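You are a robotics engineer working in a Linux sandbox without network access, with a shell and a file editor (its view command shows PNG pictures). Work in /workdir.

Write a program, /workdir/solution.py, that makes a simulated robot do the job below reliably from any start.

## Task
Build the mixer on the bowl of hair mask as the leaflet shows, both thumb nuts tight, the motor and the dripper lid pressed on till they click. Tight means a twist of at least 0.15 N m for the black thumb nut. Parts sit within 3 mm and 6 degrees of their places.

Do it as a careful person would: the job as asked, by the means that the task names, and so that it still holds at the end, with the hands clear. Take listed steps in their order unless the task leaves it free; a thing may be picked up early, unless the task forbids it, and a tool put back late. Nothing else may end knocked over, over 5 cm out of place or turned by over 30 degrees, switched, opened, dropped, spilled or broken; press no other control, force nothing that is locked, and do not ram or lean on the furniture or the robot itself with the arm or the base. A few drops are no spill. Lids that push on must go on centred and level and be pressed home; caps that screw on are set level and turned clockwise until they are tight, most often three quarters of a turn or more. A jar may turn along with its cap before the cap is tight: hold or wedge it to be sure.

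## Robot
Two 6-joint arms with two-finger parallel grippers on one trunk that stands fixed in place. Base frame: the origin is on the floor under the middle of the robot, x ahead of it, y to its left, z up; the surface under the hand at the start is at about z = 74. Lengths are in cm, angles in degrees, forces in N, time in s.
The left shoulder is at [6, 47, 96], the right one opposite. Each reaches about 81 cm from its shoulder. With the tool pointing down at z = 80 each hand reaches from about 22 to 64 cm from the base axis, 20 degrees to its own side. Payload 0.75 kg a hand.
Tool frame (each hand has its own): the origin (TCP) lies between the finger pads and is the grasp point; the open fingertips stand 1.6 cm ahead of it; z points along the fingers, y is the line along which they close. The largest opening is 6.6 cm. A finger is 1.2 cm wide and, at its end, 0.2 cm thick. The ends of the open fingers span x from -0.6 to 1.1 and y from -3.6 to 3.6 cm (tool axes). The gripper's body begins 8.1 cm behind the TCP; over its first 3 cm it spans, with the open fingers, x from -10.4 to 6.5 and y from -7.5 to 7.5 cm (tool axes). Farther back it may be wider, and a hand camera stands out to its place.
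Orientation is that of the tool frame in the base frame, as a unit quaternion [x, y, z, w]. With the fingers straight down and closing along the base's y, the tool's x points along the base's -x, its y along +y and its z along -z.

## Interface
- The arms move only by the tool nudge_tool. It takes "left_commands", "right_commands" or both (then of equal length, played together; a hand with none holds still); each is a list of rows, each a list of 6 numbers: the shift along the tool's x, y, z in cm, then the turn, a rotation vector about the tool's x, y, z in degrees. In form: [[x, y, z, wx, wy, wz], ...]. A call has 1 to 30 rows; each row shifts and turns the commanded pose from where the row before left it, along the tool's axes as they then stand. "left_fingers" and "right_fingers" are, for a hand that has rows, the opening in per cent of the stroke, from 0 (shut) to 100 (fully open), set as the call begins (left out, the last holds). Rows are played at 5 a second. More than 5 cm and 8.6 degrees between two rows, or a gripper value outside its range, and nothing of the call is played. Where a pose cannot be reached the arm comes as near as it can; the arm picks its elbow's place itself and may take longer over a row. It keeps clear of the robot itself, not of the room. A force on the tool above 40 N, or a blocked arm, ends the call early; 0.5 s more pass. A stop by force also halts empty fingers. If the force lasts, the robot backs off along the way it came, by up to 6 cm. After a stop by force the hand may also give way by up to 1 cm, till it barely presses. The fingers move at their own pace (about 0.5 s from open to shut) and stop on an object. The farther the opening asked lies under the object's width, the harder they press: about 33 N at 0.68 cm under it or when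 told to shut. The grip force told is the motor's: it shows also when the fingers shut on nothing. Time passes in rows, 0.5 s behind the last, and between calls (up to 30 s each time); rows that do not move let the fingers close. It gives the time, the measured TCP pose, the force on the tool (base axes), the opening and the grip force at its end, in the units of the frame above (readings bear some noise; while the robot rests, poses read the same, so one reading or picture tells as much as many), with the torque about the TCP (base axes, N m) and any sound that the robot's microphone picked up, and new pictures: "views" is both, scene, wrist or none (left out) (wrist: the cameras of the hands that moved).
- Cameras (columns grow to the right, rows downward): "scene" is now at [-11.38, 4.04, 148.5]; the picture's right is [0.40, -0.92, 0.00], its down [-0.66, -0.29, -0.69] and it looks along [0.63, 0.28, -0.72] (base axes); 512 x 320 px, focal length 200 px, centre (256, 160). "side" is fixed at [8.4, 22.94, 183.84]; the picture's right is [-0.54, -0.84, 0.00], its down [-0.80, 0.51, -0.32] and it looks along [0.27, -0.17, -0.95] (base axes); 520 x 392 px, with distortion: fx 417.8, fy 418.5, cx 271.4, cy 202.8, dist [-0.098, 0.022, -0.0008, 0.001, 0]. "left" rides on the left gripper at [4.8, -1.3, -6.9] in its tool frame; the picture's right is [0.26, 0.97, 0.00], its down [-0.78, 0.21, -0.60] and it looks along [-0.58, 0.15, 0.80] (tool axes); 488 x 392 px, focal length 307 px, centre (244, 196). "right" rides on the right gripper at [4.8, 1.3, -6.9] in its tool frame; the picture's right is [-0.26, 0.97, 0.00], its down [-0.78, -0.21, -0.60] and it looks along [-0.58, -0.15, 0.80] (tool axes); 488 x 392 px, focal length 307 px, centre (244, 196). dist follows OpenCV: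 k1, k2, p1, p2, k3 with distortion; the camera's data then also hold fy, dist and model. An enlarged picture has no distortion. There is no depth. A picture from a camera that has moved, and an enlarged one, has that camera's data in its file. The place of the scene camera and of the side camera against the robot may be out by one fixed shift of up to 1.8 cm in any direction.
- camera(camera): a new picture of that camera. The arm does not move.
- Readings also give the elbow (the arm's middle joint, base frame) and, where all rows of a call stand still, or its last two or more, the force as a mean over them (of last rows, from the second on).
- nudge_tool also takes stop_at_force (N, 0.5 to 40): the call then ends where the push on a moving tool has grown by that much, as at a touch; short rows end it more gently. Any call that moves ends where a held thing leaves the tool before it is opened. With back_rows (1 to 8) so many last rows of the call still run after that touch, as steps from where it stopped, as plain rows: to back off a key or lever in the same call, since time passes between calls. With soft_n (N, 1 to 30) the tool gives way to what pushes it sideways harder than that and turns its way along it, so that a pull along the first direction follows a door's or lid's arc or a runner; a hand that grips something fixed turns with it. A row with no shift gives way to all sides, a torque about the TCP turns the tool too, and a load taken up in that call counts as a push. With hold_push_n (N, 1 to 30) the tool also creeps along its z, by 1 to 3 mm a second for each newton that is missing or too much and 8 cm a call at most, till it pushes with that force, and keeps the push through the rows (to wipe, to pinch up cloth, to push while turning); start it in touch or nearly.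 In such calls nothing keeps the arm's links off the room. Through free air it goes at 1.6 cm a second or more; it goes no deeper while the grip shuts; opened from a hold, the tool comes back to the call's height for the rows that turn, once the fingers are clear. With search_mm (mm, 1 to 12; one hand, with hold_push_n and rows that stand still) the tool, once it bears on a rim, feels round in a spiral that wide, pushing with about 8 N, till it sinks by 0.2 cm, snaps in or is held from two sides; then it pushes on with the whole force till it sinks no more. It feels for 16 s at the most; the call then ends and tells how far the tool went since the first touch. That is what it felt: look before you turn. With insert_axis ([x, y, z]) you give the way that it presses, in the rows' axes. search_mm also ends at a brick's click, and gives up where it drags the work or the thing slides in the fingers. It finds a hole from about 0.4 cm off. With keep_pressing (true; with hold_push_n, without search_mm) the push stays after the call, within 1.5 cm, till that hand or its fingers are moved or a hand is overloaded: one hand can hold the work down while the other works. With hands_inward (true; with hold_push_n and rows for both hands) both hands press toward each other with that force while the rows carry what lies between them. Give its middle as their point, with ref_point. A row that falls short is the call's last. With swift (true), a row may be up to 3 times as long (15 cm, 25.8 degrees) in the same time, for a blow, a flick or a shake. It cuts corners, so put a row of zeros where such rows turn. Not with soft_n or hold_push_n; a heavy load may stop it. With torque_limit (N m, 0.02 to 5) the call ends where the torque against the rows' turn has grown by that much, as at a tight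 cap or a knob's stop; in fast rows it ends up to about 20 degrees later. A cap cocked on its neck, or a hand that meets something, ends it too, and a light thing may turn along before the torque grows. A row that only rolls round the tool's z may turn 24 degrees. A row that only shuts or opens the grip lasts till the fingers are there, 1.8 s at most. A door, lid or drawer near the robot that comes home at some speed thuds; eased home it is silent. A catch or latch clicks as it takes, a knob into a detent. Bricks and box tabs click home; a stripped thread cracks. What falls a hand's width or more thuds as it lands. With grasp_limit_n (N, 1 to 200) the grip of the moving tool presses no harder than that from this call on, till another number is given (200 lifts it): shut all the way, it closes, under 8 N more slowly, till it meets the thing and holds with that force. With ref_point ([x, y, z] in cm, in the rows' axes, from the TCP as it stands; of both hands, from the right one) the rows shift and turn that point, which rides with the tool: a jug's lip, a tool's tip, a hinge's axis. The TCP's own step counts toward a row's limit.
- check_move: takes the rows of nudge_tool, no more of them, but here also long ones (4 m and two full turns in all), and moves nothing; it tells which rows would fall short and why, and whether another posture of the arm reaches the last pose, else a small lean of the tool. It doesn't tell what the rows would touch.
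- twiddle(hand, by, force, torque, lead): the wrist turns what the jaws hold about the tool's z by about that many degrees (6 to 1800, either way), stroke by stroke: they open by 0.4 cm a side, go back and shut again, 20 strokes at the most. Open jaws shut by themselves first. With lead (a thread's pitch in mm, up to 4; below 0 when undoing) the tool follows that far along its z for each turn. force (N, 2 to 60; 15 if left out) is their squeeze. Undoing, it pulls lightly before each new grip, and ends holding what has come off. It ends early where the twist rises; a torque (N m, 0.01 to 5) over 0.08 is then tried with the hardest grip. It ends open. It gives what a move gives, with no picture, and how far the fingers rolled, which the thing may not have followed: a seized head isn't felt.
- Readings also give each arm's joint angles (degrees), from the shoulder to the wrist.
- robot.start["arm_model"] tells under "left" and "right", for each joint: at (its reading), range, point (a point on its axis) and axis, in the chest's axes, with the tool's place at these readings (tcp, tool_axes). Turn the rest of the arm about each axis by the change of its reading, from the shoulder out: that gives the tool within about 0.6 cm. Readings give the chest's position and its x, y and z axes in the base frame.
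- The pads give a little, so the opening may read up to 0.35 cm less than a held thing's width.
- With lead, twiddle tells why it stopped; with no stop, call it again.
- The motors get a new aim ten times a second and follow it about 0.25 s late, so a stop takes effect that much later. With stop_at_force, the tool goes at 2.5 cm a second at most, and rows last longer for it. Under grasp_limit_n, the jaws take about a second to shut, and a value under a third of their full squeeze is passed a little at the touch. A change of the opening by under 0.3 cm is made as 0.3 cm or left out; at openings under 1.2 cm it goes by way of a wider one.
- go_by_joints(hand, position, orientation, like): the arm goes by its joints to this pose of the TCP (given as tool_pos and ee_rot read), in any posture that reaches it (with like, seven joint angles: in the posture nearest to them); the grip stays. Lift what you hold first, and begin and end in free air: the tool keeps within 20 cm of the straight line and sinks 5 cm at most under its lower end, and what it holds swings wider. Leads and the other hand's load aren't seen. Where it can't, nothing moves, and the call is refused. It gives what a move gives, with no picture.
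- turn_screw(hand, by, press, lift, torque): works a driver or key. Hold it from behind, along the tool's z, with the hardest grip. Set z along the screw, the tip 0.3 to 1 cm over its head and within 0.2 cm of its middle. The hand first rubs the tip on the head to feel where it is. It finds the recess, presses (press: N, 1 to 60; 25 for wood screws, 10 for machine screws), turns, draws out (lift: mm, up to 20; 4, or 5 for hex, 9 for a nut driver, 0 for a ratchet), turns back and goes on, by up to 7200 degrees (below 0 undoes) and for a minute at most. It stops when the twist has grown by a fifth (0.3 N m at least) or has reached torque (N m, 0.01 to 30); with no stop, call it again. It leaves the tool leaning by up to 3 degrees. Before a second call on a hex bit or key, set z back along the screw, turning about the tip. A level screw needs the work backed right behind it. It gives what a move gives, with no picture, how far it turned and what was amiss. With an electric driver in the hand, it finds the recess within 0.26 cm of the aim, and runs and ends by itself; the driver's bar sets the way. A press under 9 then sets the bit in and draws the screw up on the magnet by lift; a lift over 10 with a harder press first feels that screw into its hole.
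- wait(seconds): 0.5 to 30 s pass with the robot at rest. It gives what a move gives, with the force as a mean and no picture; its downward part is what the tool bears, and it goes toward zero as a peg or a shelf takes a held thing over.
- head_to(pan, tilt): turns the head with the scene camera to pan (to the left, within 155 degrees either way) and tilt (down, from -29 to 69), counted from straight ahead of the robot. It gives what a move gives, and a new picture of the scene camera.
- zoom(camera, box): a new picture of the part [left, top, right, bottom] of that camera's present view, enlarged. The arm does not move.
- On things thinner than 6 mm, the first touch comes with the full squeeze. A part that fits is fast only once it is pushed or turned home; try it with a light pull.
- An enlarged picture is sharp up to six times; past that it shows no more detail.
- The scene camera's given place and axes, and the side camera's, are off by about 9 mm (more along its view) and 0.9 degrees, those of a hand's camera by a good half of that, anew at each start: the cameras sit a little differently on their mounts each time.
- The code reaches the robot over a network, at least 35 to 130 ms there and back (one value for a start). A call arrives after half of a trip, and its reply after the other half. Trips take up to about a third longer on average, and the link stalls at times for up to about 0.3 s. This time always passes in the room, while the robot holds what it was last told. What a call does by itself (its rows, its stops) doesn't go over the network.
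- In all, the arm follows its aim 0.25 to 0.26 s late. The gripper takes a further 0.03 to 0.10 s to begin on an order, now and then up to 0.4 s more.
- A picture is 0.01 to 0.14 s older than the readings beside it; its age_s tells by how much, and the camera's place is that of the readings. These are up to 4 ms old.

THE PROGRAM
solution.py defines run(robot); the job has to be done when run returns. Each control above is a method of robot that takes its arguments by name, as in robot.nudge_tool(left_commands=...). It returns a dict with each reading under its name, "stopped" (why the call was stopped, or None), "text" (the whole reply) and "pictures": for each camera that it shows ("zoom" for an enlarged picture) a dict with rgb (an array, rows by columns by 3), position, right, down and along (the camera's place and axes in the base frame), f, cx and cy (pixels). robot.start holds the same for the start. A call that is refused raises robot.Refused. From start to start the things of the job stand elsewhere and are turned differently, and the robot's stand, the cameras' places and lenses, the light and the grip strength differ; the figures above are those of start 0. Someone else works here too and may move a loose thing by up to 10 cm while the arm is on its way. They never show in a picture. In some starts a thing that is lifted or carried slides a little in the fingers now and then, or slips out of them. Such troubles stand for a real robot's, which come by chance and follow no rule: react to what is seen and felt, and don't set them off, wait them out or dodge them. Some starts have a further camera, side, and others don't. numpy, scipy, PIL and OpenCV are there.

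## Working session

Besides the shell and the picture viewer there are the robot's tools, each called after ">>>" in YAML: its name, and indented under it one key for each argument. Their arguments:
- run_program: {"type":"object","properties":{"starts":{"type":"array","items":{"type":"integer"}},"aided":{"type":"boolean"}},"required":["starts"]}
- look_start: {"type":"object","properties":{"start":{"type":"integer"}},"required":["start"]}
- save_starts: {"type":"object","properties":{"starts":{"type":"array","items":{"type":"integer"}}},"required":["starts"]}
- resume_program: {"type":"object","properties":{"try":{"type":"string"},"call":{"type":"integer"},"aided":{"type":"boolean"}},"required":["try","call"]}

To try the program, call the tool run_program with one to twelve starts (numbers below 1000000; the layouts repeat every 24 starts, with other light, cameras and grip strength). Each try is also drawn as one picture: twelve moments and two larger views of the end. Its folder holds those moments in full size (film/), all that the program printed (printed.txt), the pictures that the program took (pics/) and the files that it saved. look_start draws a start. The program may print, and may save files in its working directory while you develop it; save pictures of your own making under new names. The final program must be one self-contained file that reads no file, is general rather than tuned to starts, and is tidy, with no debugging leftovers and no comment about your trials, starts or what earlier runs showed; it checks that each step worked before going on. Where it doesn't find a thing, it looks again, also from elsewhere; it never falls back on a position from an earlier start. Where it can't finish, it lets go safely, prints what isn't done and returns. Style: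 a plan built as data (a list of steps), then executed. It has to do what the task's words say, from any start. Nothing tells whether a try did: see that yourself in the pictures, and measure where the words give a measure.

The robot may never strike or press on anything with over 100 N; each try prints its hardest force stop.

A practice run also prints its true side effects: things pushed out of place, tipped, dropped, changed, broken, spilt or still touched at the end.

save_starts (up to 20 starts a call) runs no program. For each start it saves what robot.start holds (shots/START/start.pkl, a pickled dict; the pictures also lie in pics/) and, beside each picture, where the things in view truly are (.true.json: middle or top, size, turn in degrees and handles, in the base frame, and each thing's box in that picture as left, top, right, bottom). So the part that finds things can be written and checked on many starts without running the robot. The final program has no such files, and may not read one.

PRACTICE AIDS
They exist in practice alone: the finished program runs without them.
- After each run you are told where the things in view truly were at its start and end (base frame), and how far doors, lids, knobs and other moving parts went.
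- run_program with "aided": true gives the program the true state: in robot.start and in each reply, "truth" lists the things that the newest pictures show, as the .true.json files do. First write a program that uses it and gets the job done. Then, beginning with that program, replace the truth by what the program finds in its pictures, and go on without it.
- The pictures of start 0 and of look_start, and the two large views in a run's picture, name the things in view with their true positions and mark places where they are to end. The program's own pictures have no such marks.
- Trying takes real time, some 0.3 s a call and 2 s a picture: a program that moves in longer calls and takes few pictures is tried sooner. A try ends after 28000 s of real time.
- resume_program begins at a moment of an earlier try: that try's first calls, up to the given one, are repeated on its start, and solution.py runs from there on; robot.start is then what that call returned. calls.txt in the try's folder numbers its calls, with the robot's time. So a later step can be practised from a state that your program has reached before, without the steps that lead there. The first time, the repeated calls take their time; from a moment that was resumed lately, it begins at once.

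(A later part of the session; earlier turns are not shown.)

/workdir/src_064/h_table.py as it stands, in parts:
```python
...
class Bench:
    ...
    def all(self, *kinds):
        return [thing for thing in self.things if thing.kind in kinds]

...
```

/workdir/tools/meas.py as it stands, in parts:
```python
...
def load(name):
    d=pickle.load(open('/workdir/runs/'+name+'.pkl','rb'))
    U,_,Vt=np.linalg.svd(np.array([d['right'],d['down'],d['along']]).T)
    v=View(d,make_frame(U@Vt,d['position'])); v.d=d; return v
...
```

View /workdir/v/retry065.png

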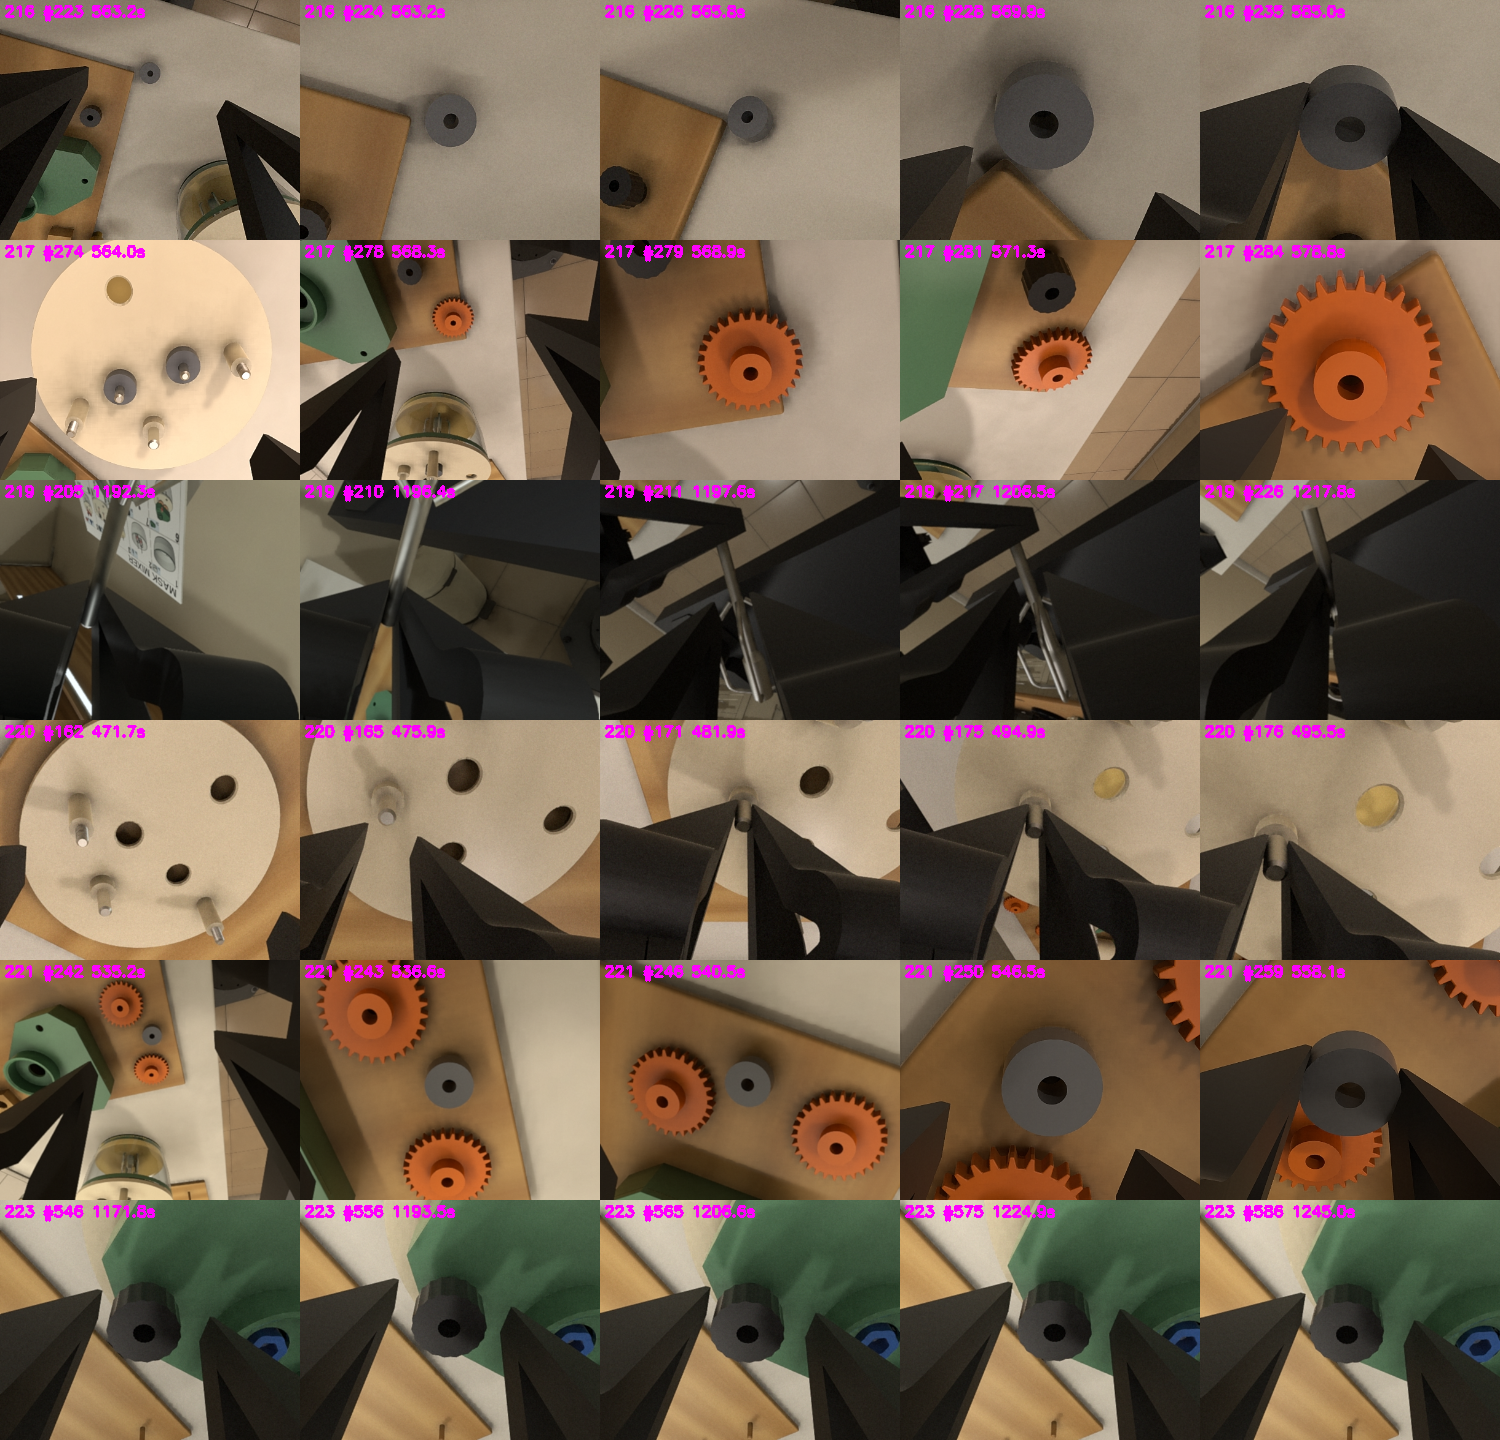

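```bash
cd /workdir; cat > tools/retry.py <<'EOF'
"""The hand pictures just before and after each renewed overview of the bench."""
import sys,glob,json,numpy as np,cv2
rows=[]
for d in sys.argv[2:]:
    pics=sorted((int(f.split('/')[-1].split('_')[0]),f) for f in glob.glob(d+'/pics/*.png'))
    head=[json.load(open(f[:-4]+'.json'))['position'][2]>135 for n,f in pics]
    marks=[i for i in range(60,len(pics)-3) if not head[i-1] and all(head[i:i+3])]
    print(d,[pics[i][0] for i in marks])
    for i in marks:
        j=next(k for k in range(i,len(pics)) if not head[k])
        tiles=[]
        for n,f in pics[i-4:i]+pics[j:j+2]:
            im=cv2.resize(cv2.imread(f),(280,224)); cv2.putText(im,f"{d.split('start')[-1]} #{n}"+(' after' if n>pics[i][0] else ''),(4,16),0,0.55,(255,0,255),2); tiles.append(im)
        rows.append(np.hstack(tiles))
cv2.imwrite(sys.argv[1],np.vstack(rows))
EOF
python3 tools/retry.py v/retry065.png runs/065_start*; python3 tools/retry.py v/retry064.png runs/064_start*
```

```text
runs/065_start208 []
runs/065_start209 []
runs/065_start210 []
runs/065_start211 []
runs/065_start216 [266]
runs/065_start217 [326]
runs/065_start218 []
runs/065_start219 [269]
runs/065_start220 [208]
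runs/065_start221 [294]
runs/065_start222 []
runs/065_start223 [651]
runs/064_start200 [660]
runs/064_start201 [959]
runs/064_start202 []
runs/064_start203 []
runs/064_start204 []
runs/064_start205 [386]
runs/064_start206 [445]
runs/064_start207 []
runs/064_start44 [290]
runs/064_start45 []
runs/064_start46 [880]
runs/064_start47 []
```

View /workdir/v/retry065.png

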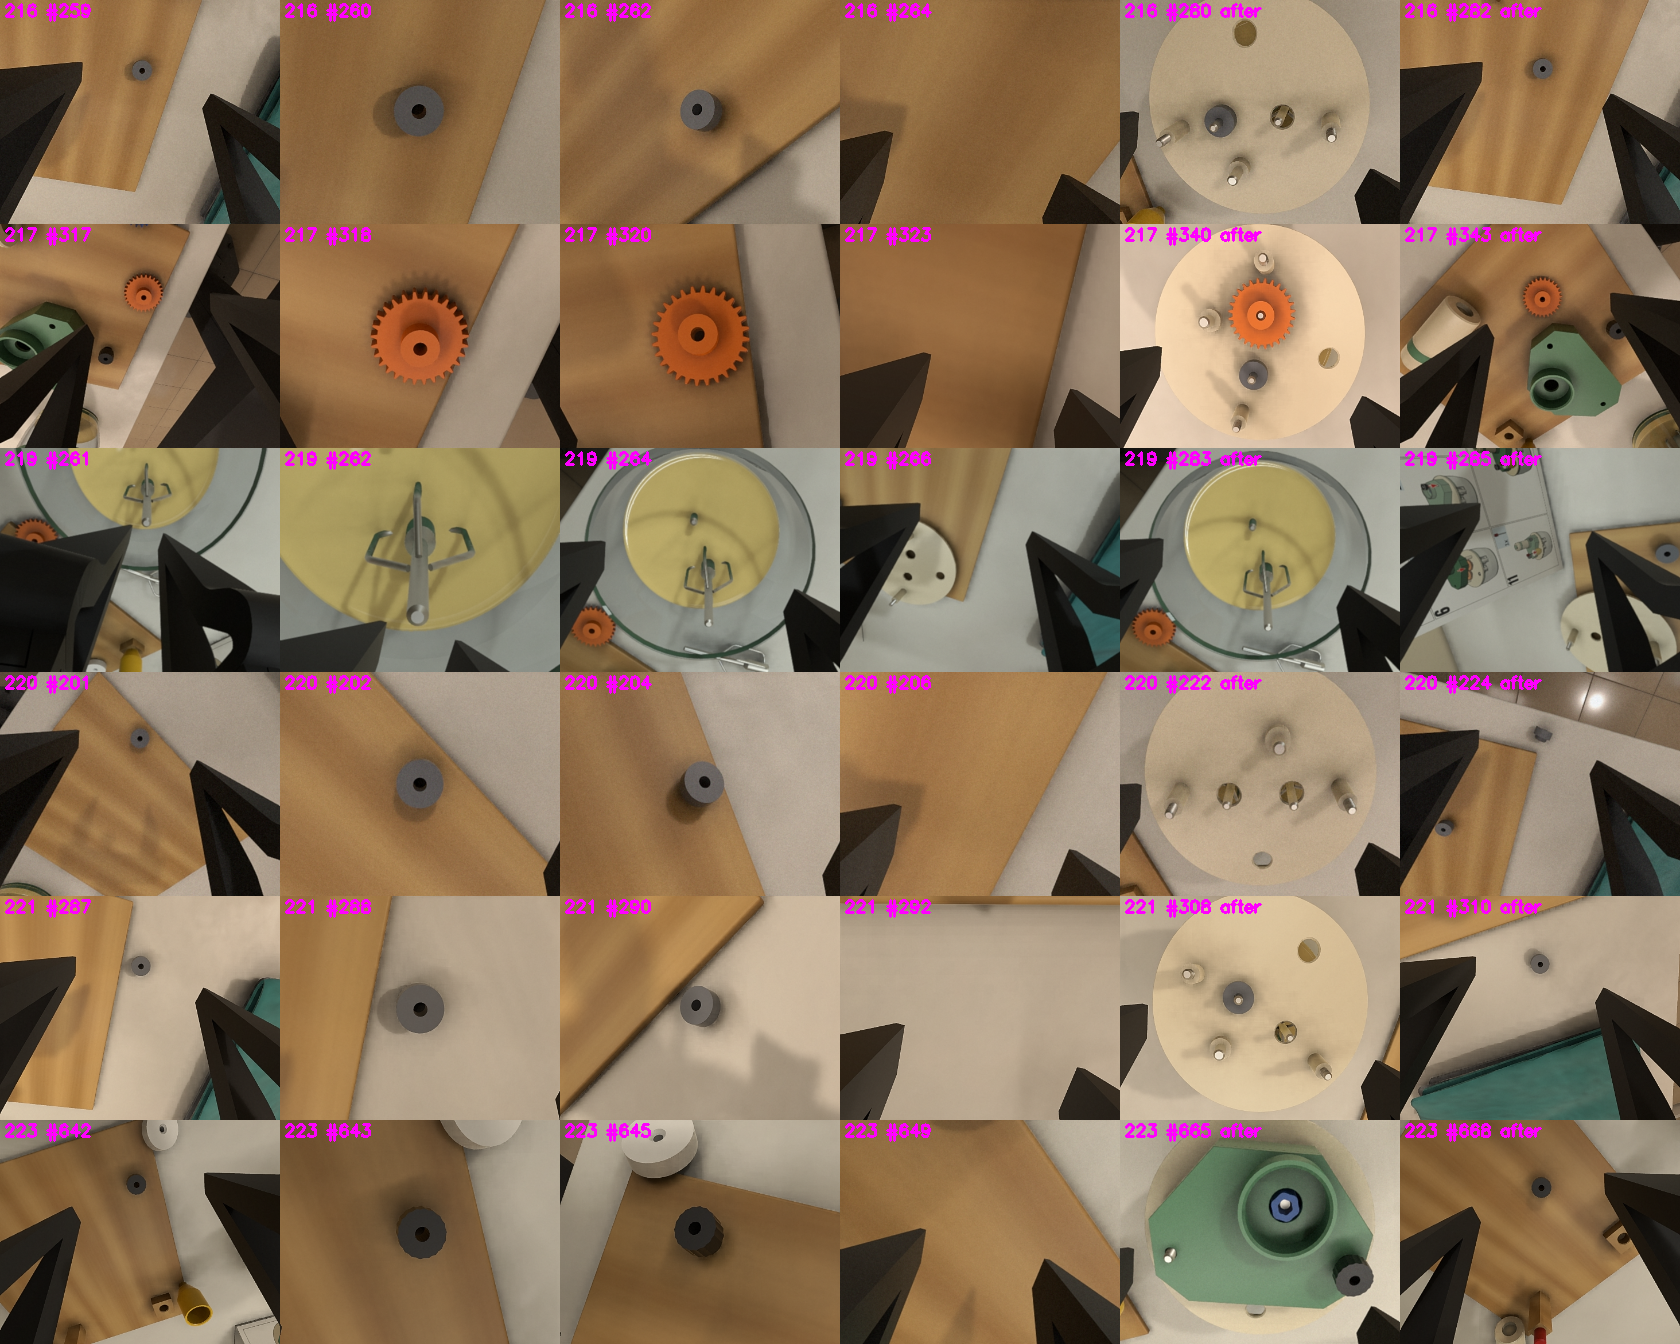

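View /workdir/v/retry064.png

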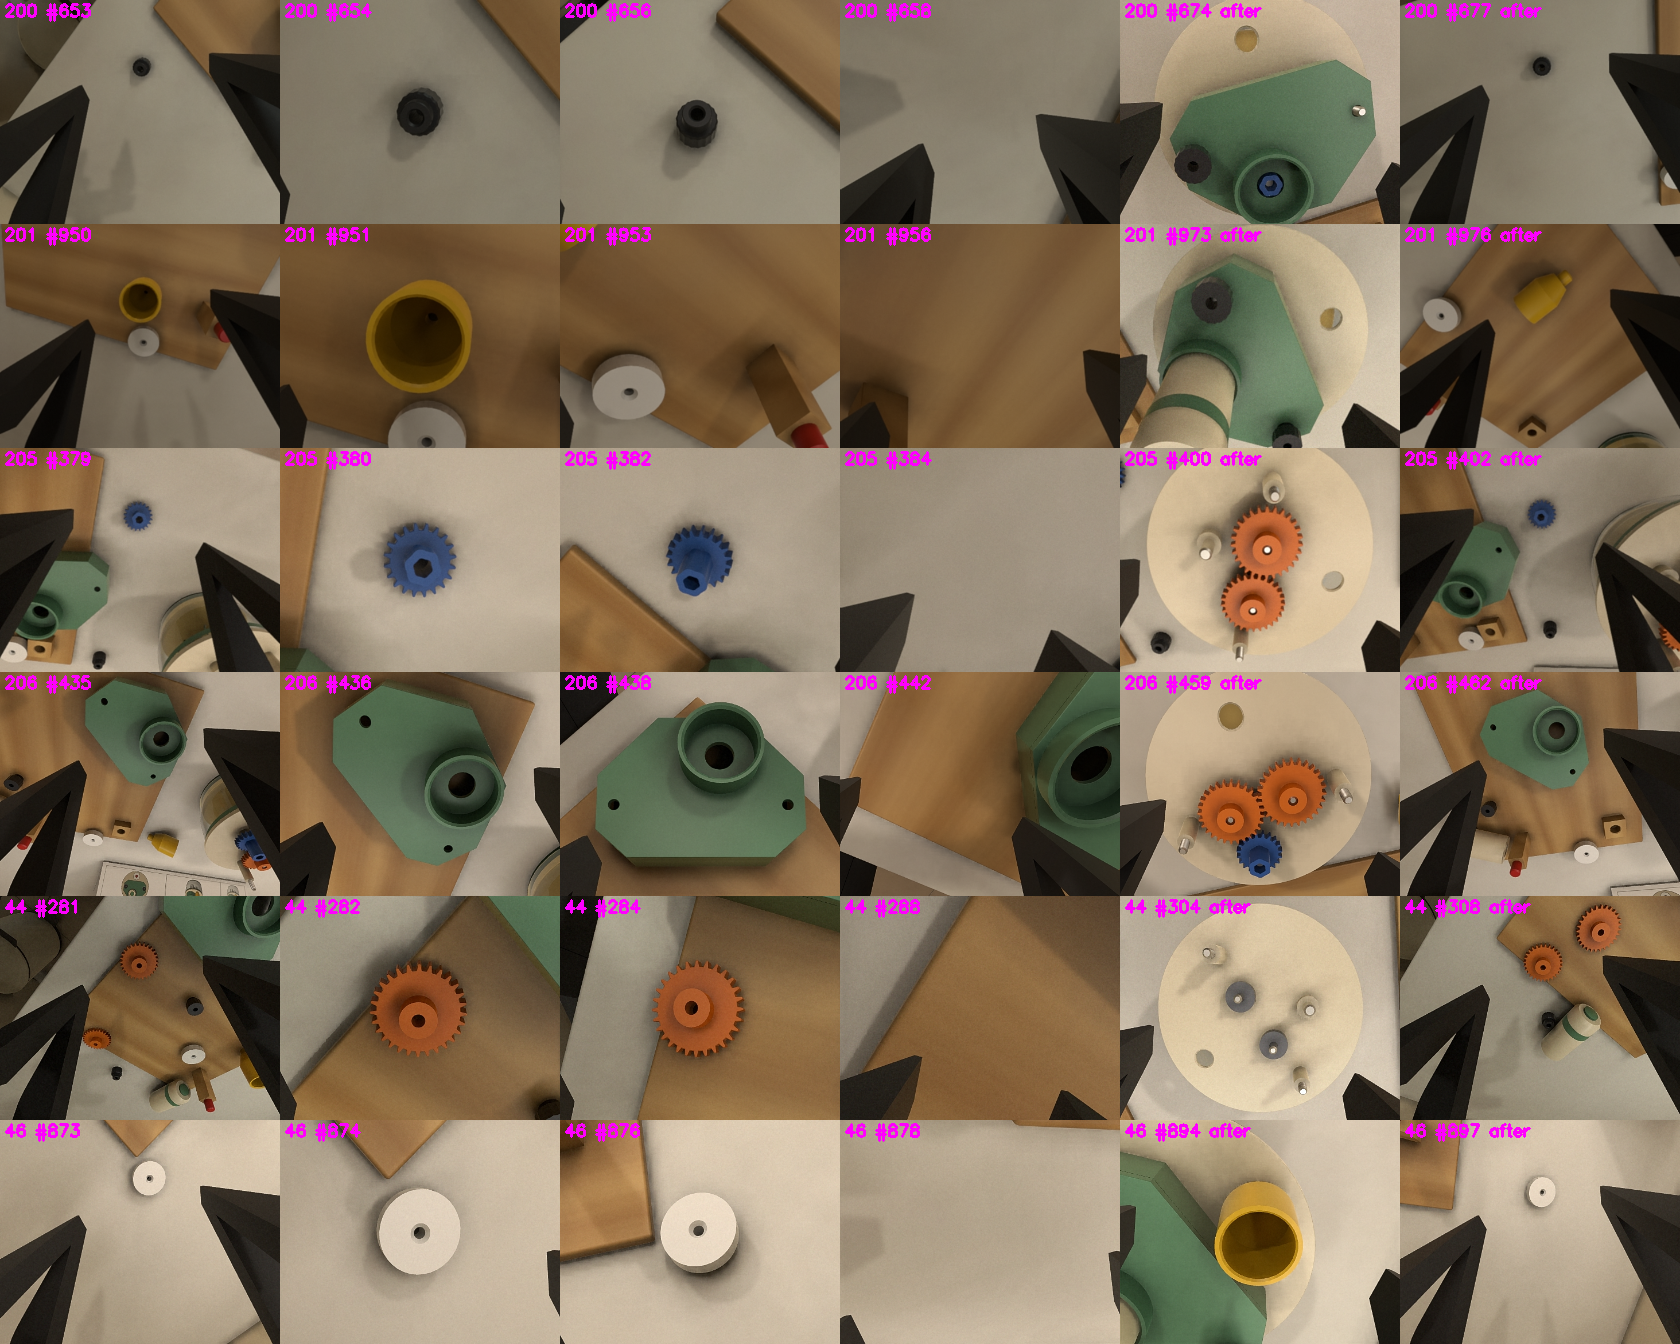

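```bash
cd /workdir; python3 - <<'EOF'
import glob,cv2,numpy as np
def sheet(d,lo,hi,out,cols=7):
    pics=sorted((int(f.split('/')[-1].split('_')[0]),f) for f in glob.glob(d+'/pics/*.png'))
    t=[]
    for n,f in pics:
        if lo<=n<=hi:
            im=cv2.resize(cv2.imread(f),(230,184)); cv2.putText(im,f"#{n}",(4,16),0,0.55,(255,0,255),2); t.append(im)
    t=t[:49]
    while len(t)%cols: t.append(np.zeros_like(t[0]))
    cv2.imwrite(out,np.vstack([np.hstack(t[i:i+cols]) for i in range(0,len(t),cols)]))
sheet('runs/065_start216',296,335,'v/s216.png')
sheet('runs/065_start210',215,400,'v/s210.png')
sheet('runs/064_start207',470,580,'v/s207.png')
EOF
```

```text
(no output)
```

View /workdir/v/s216.png

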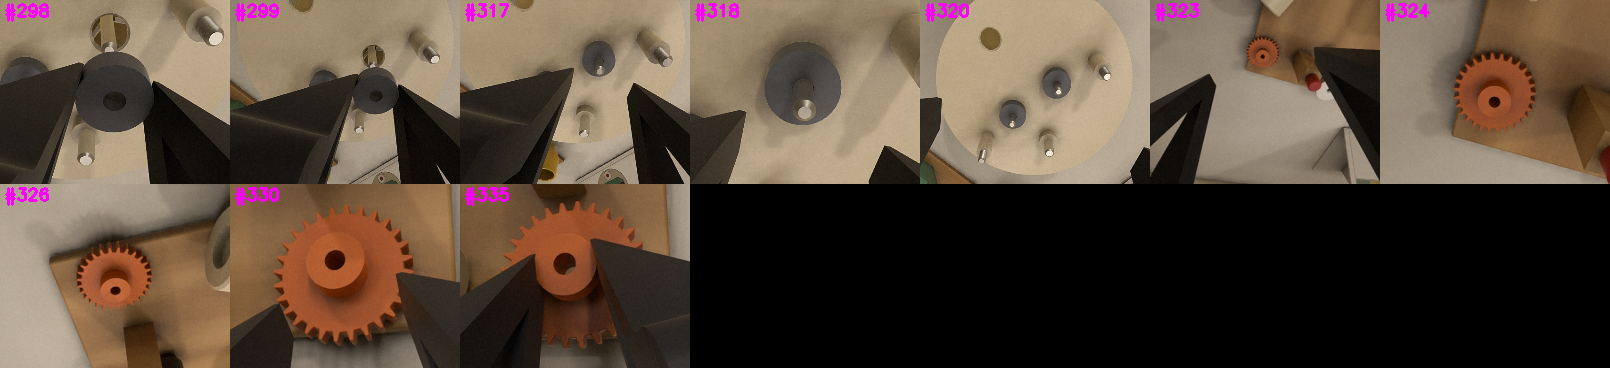

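View /workdir/v/s210.png

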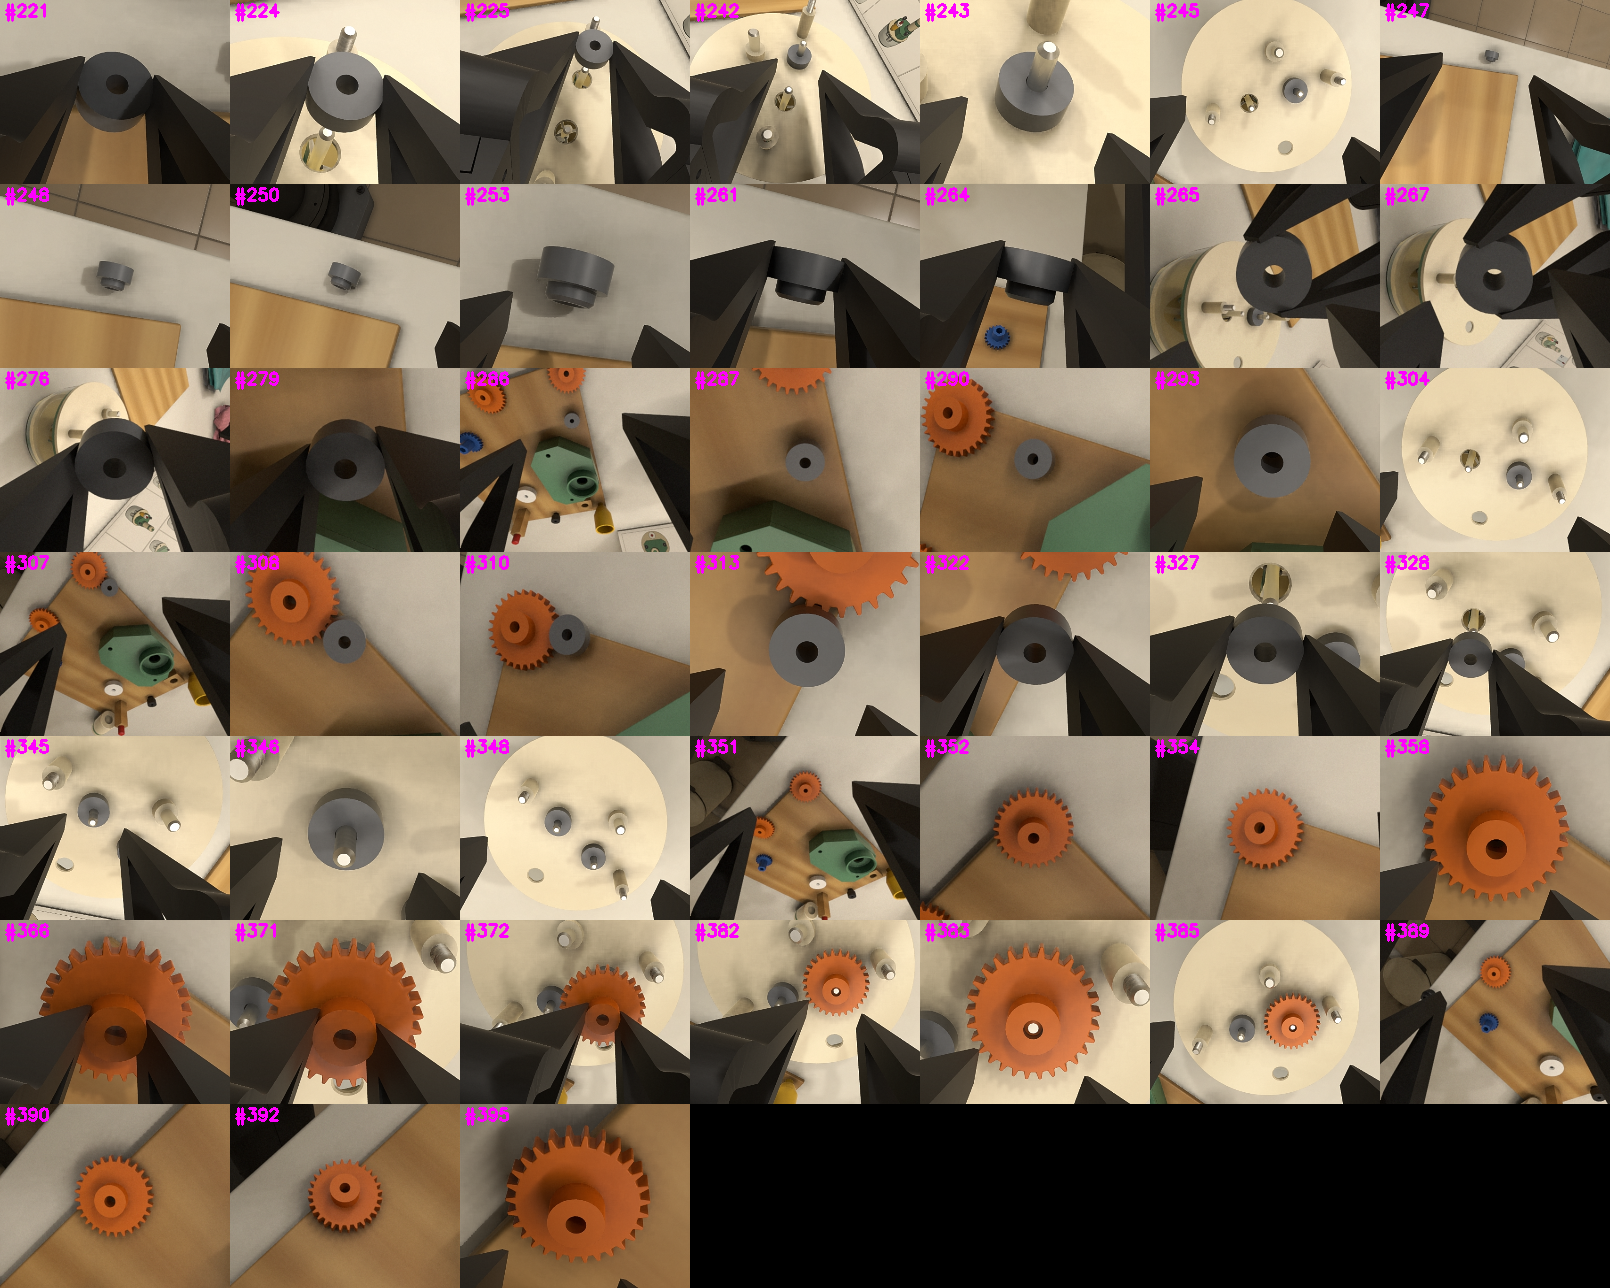

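View /workdir/v/s207.png

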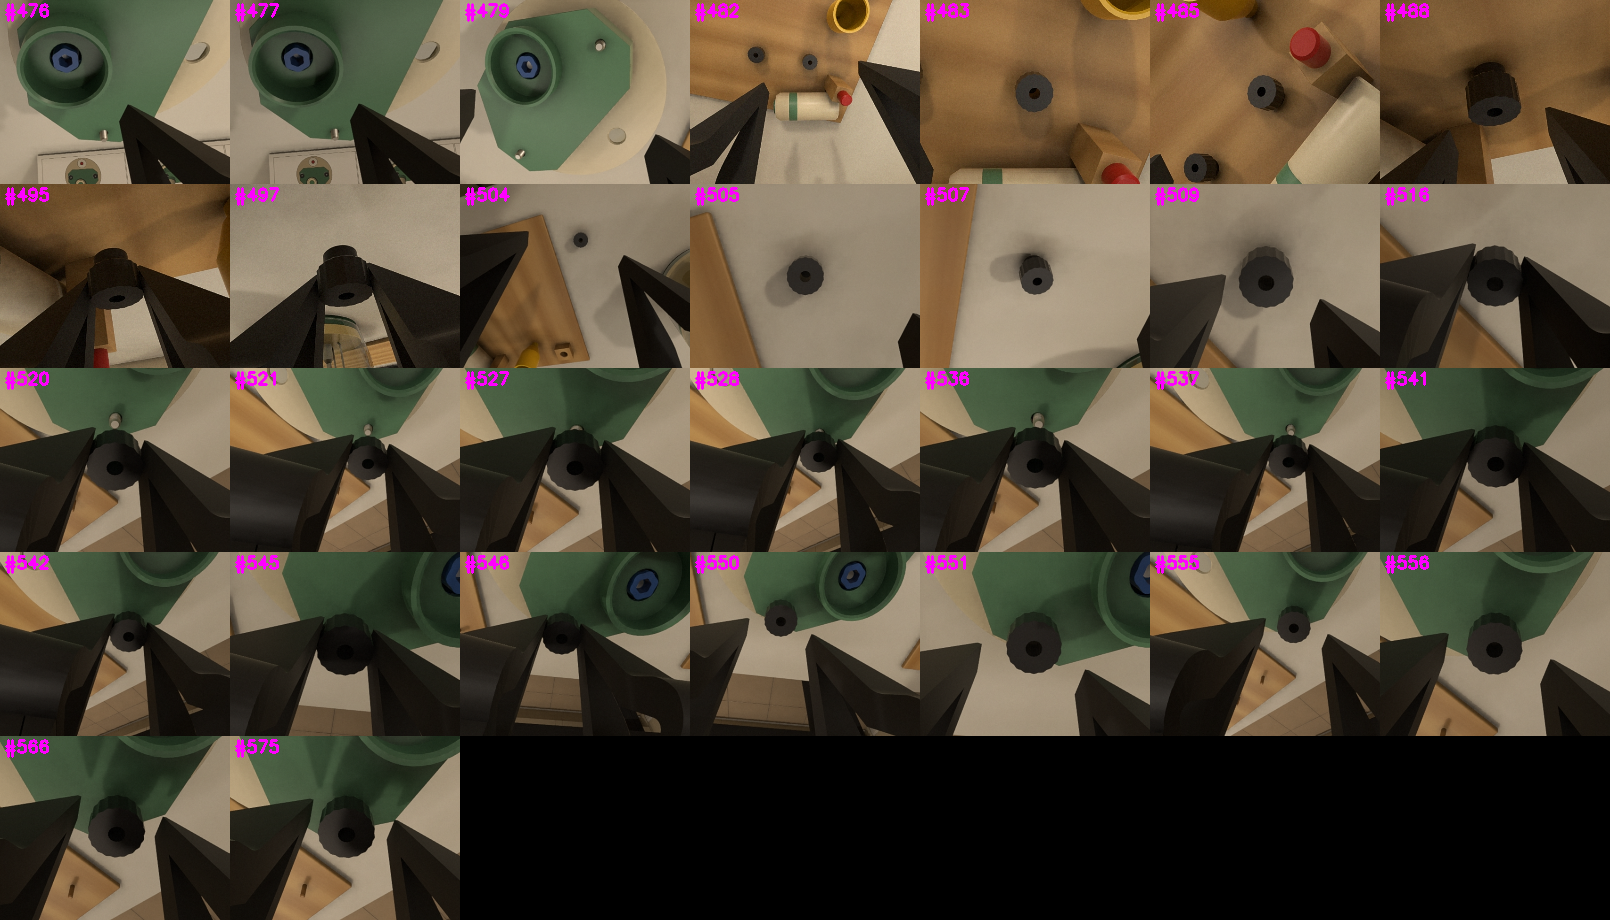

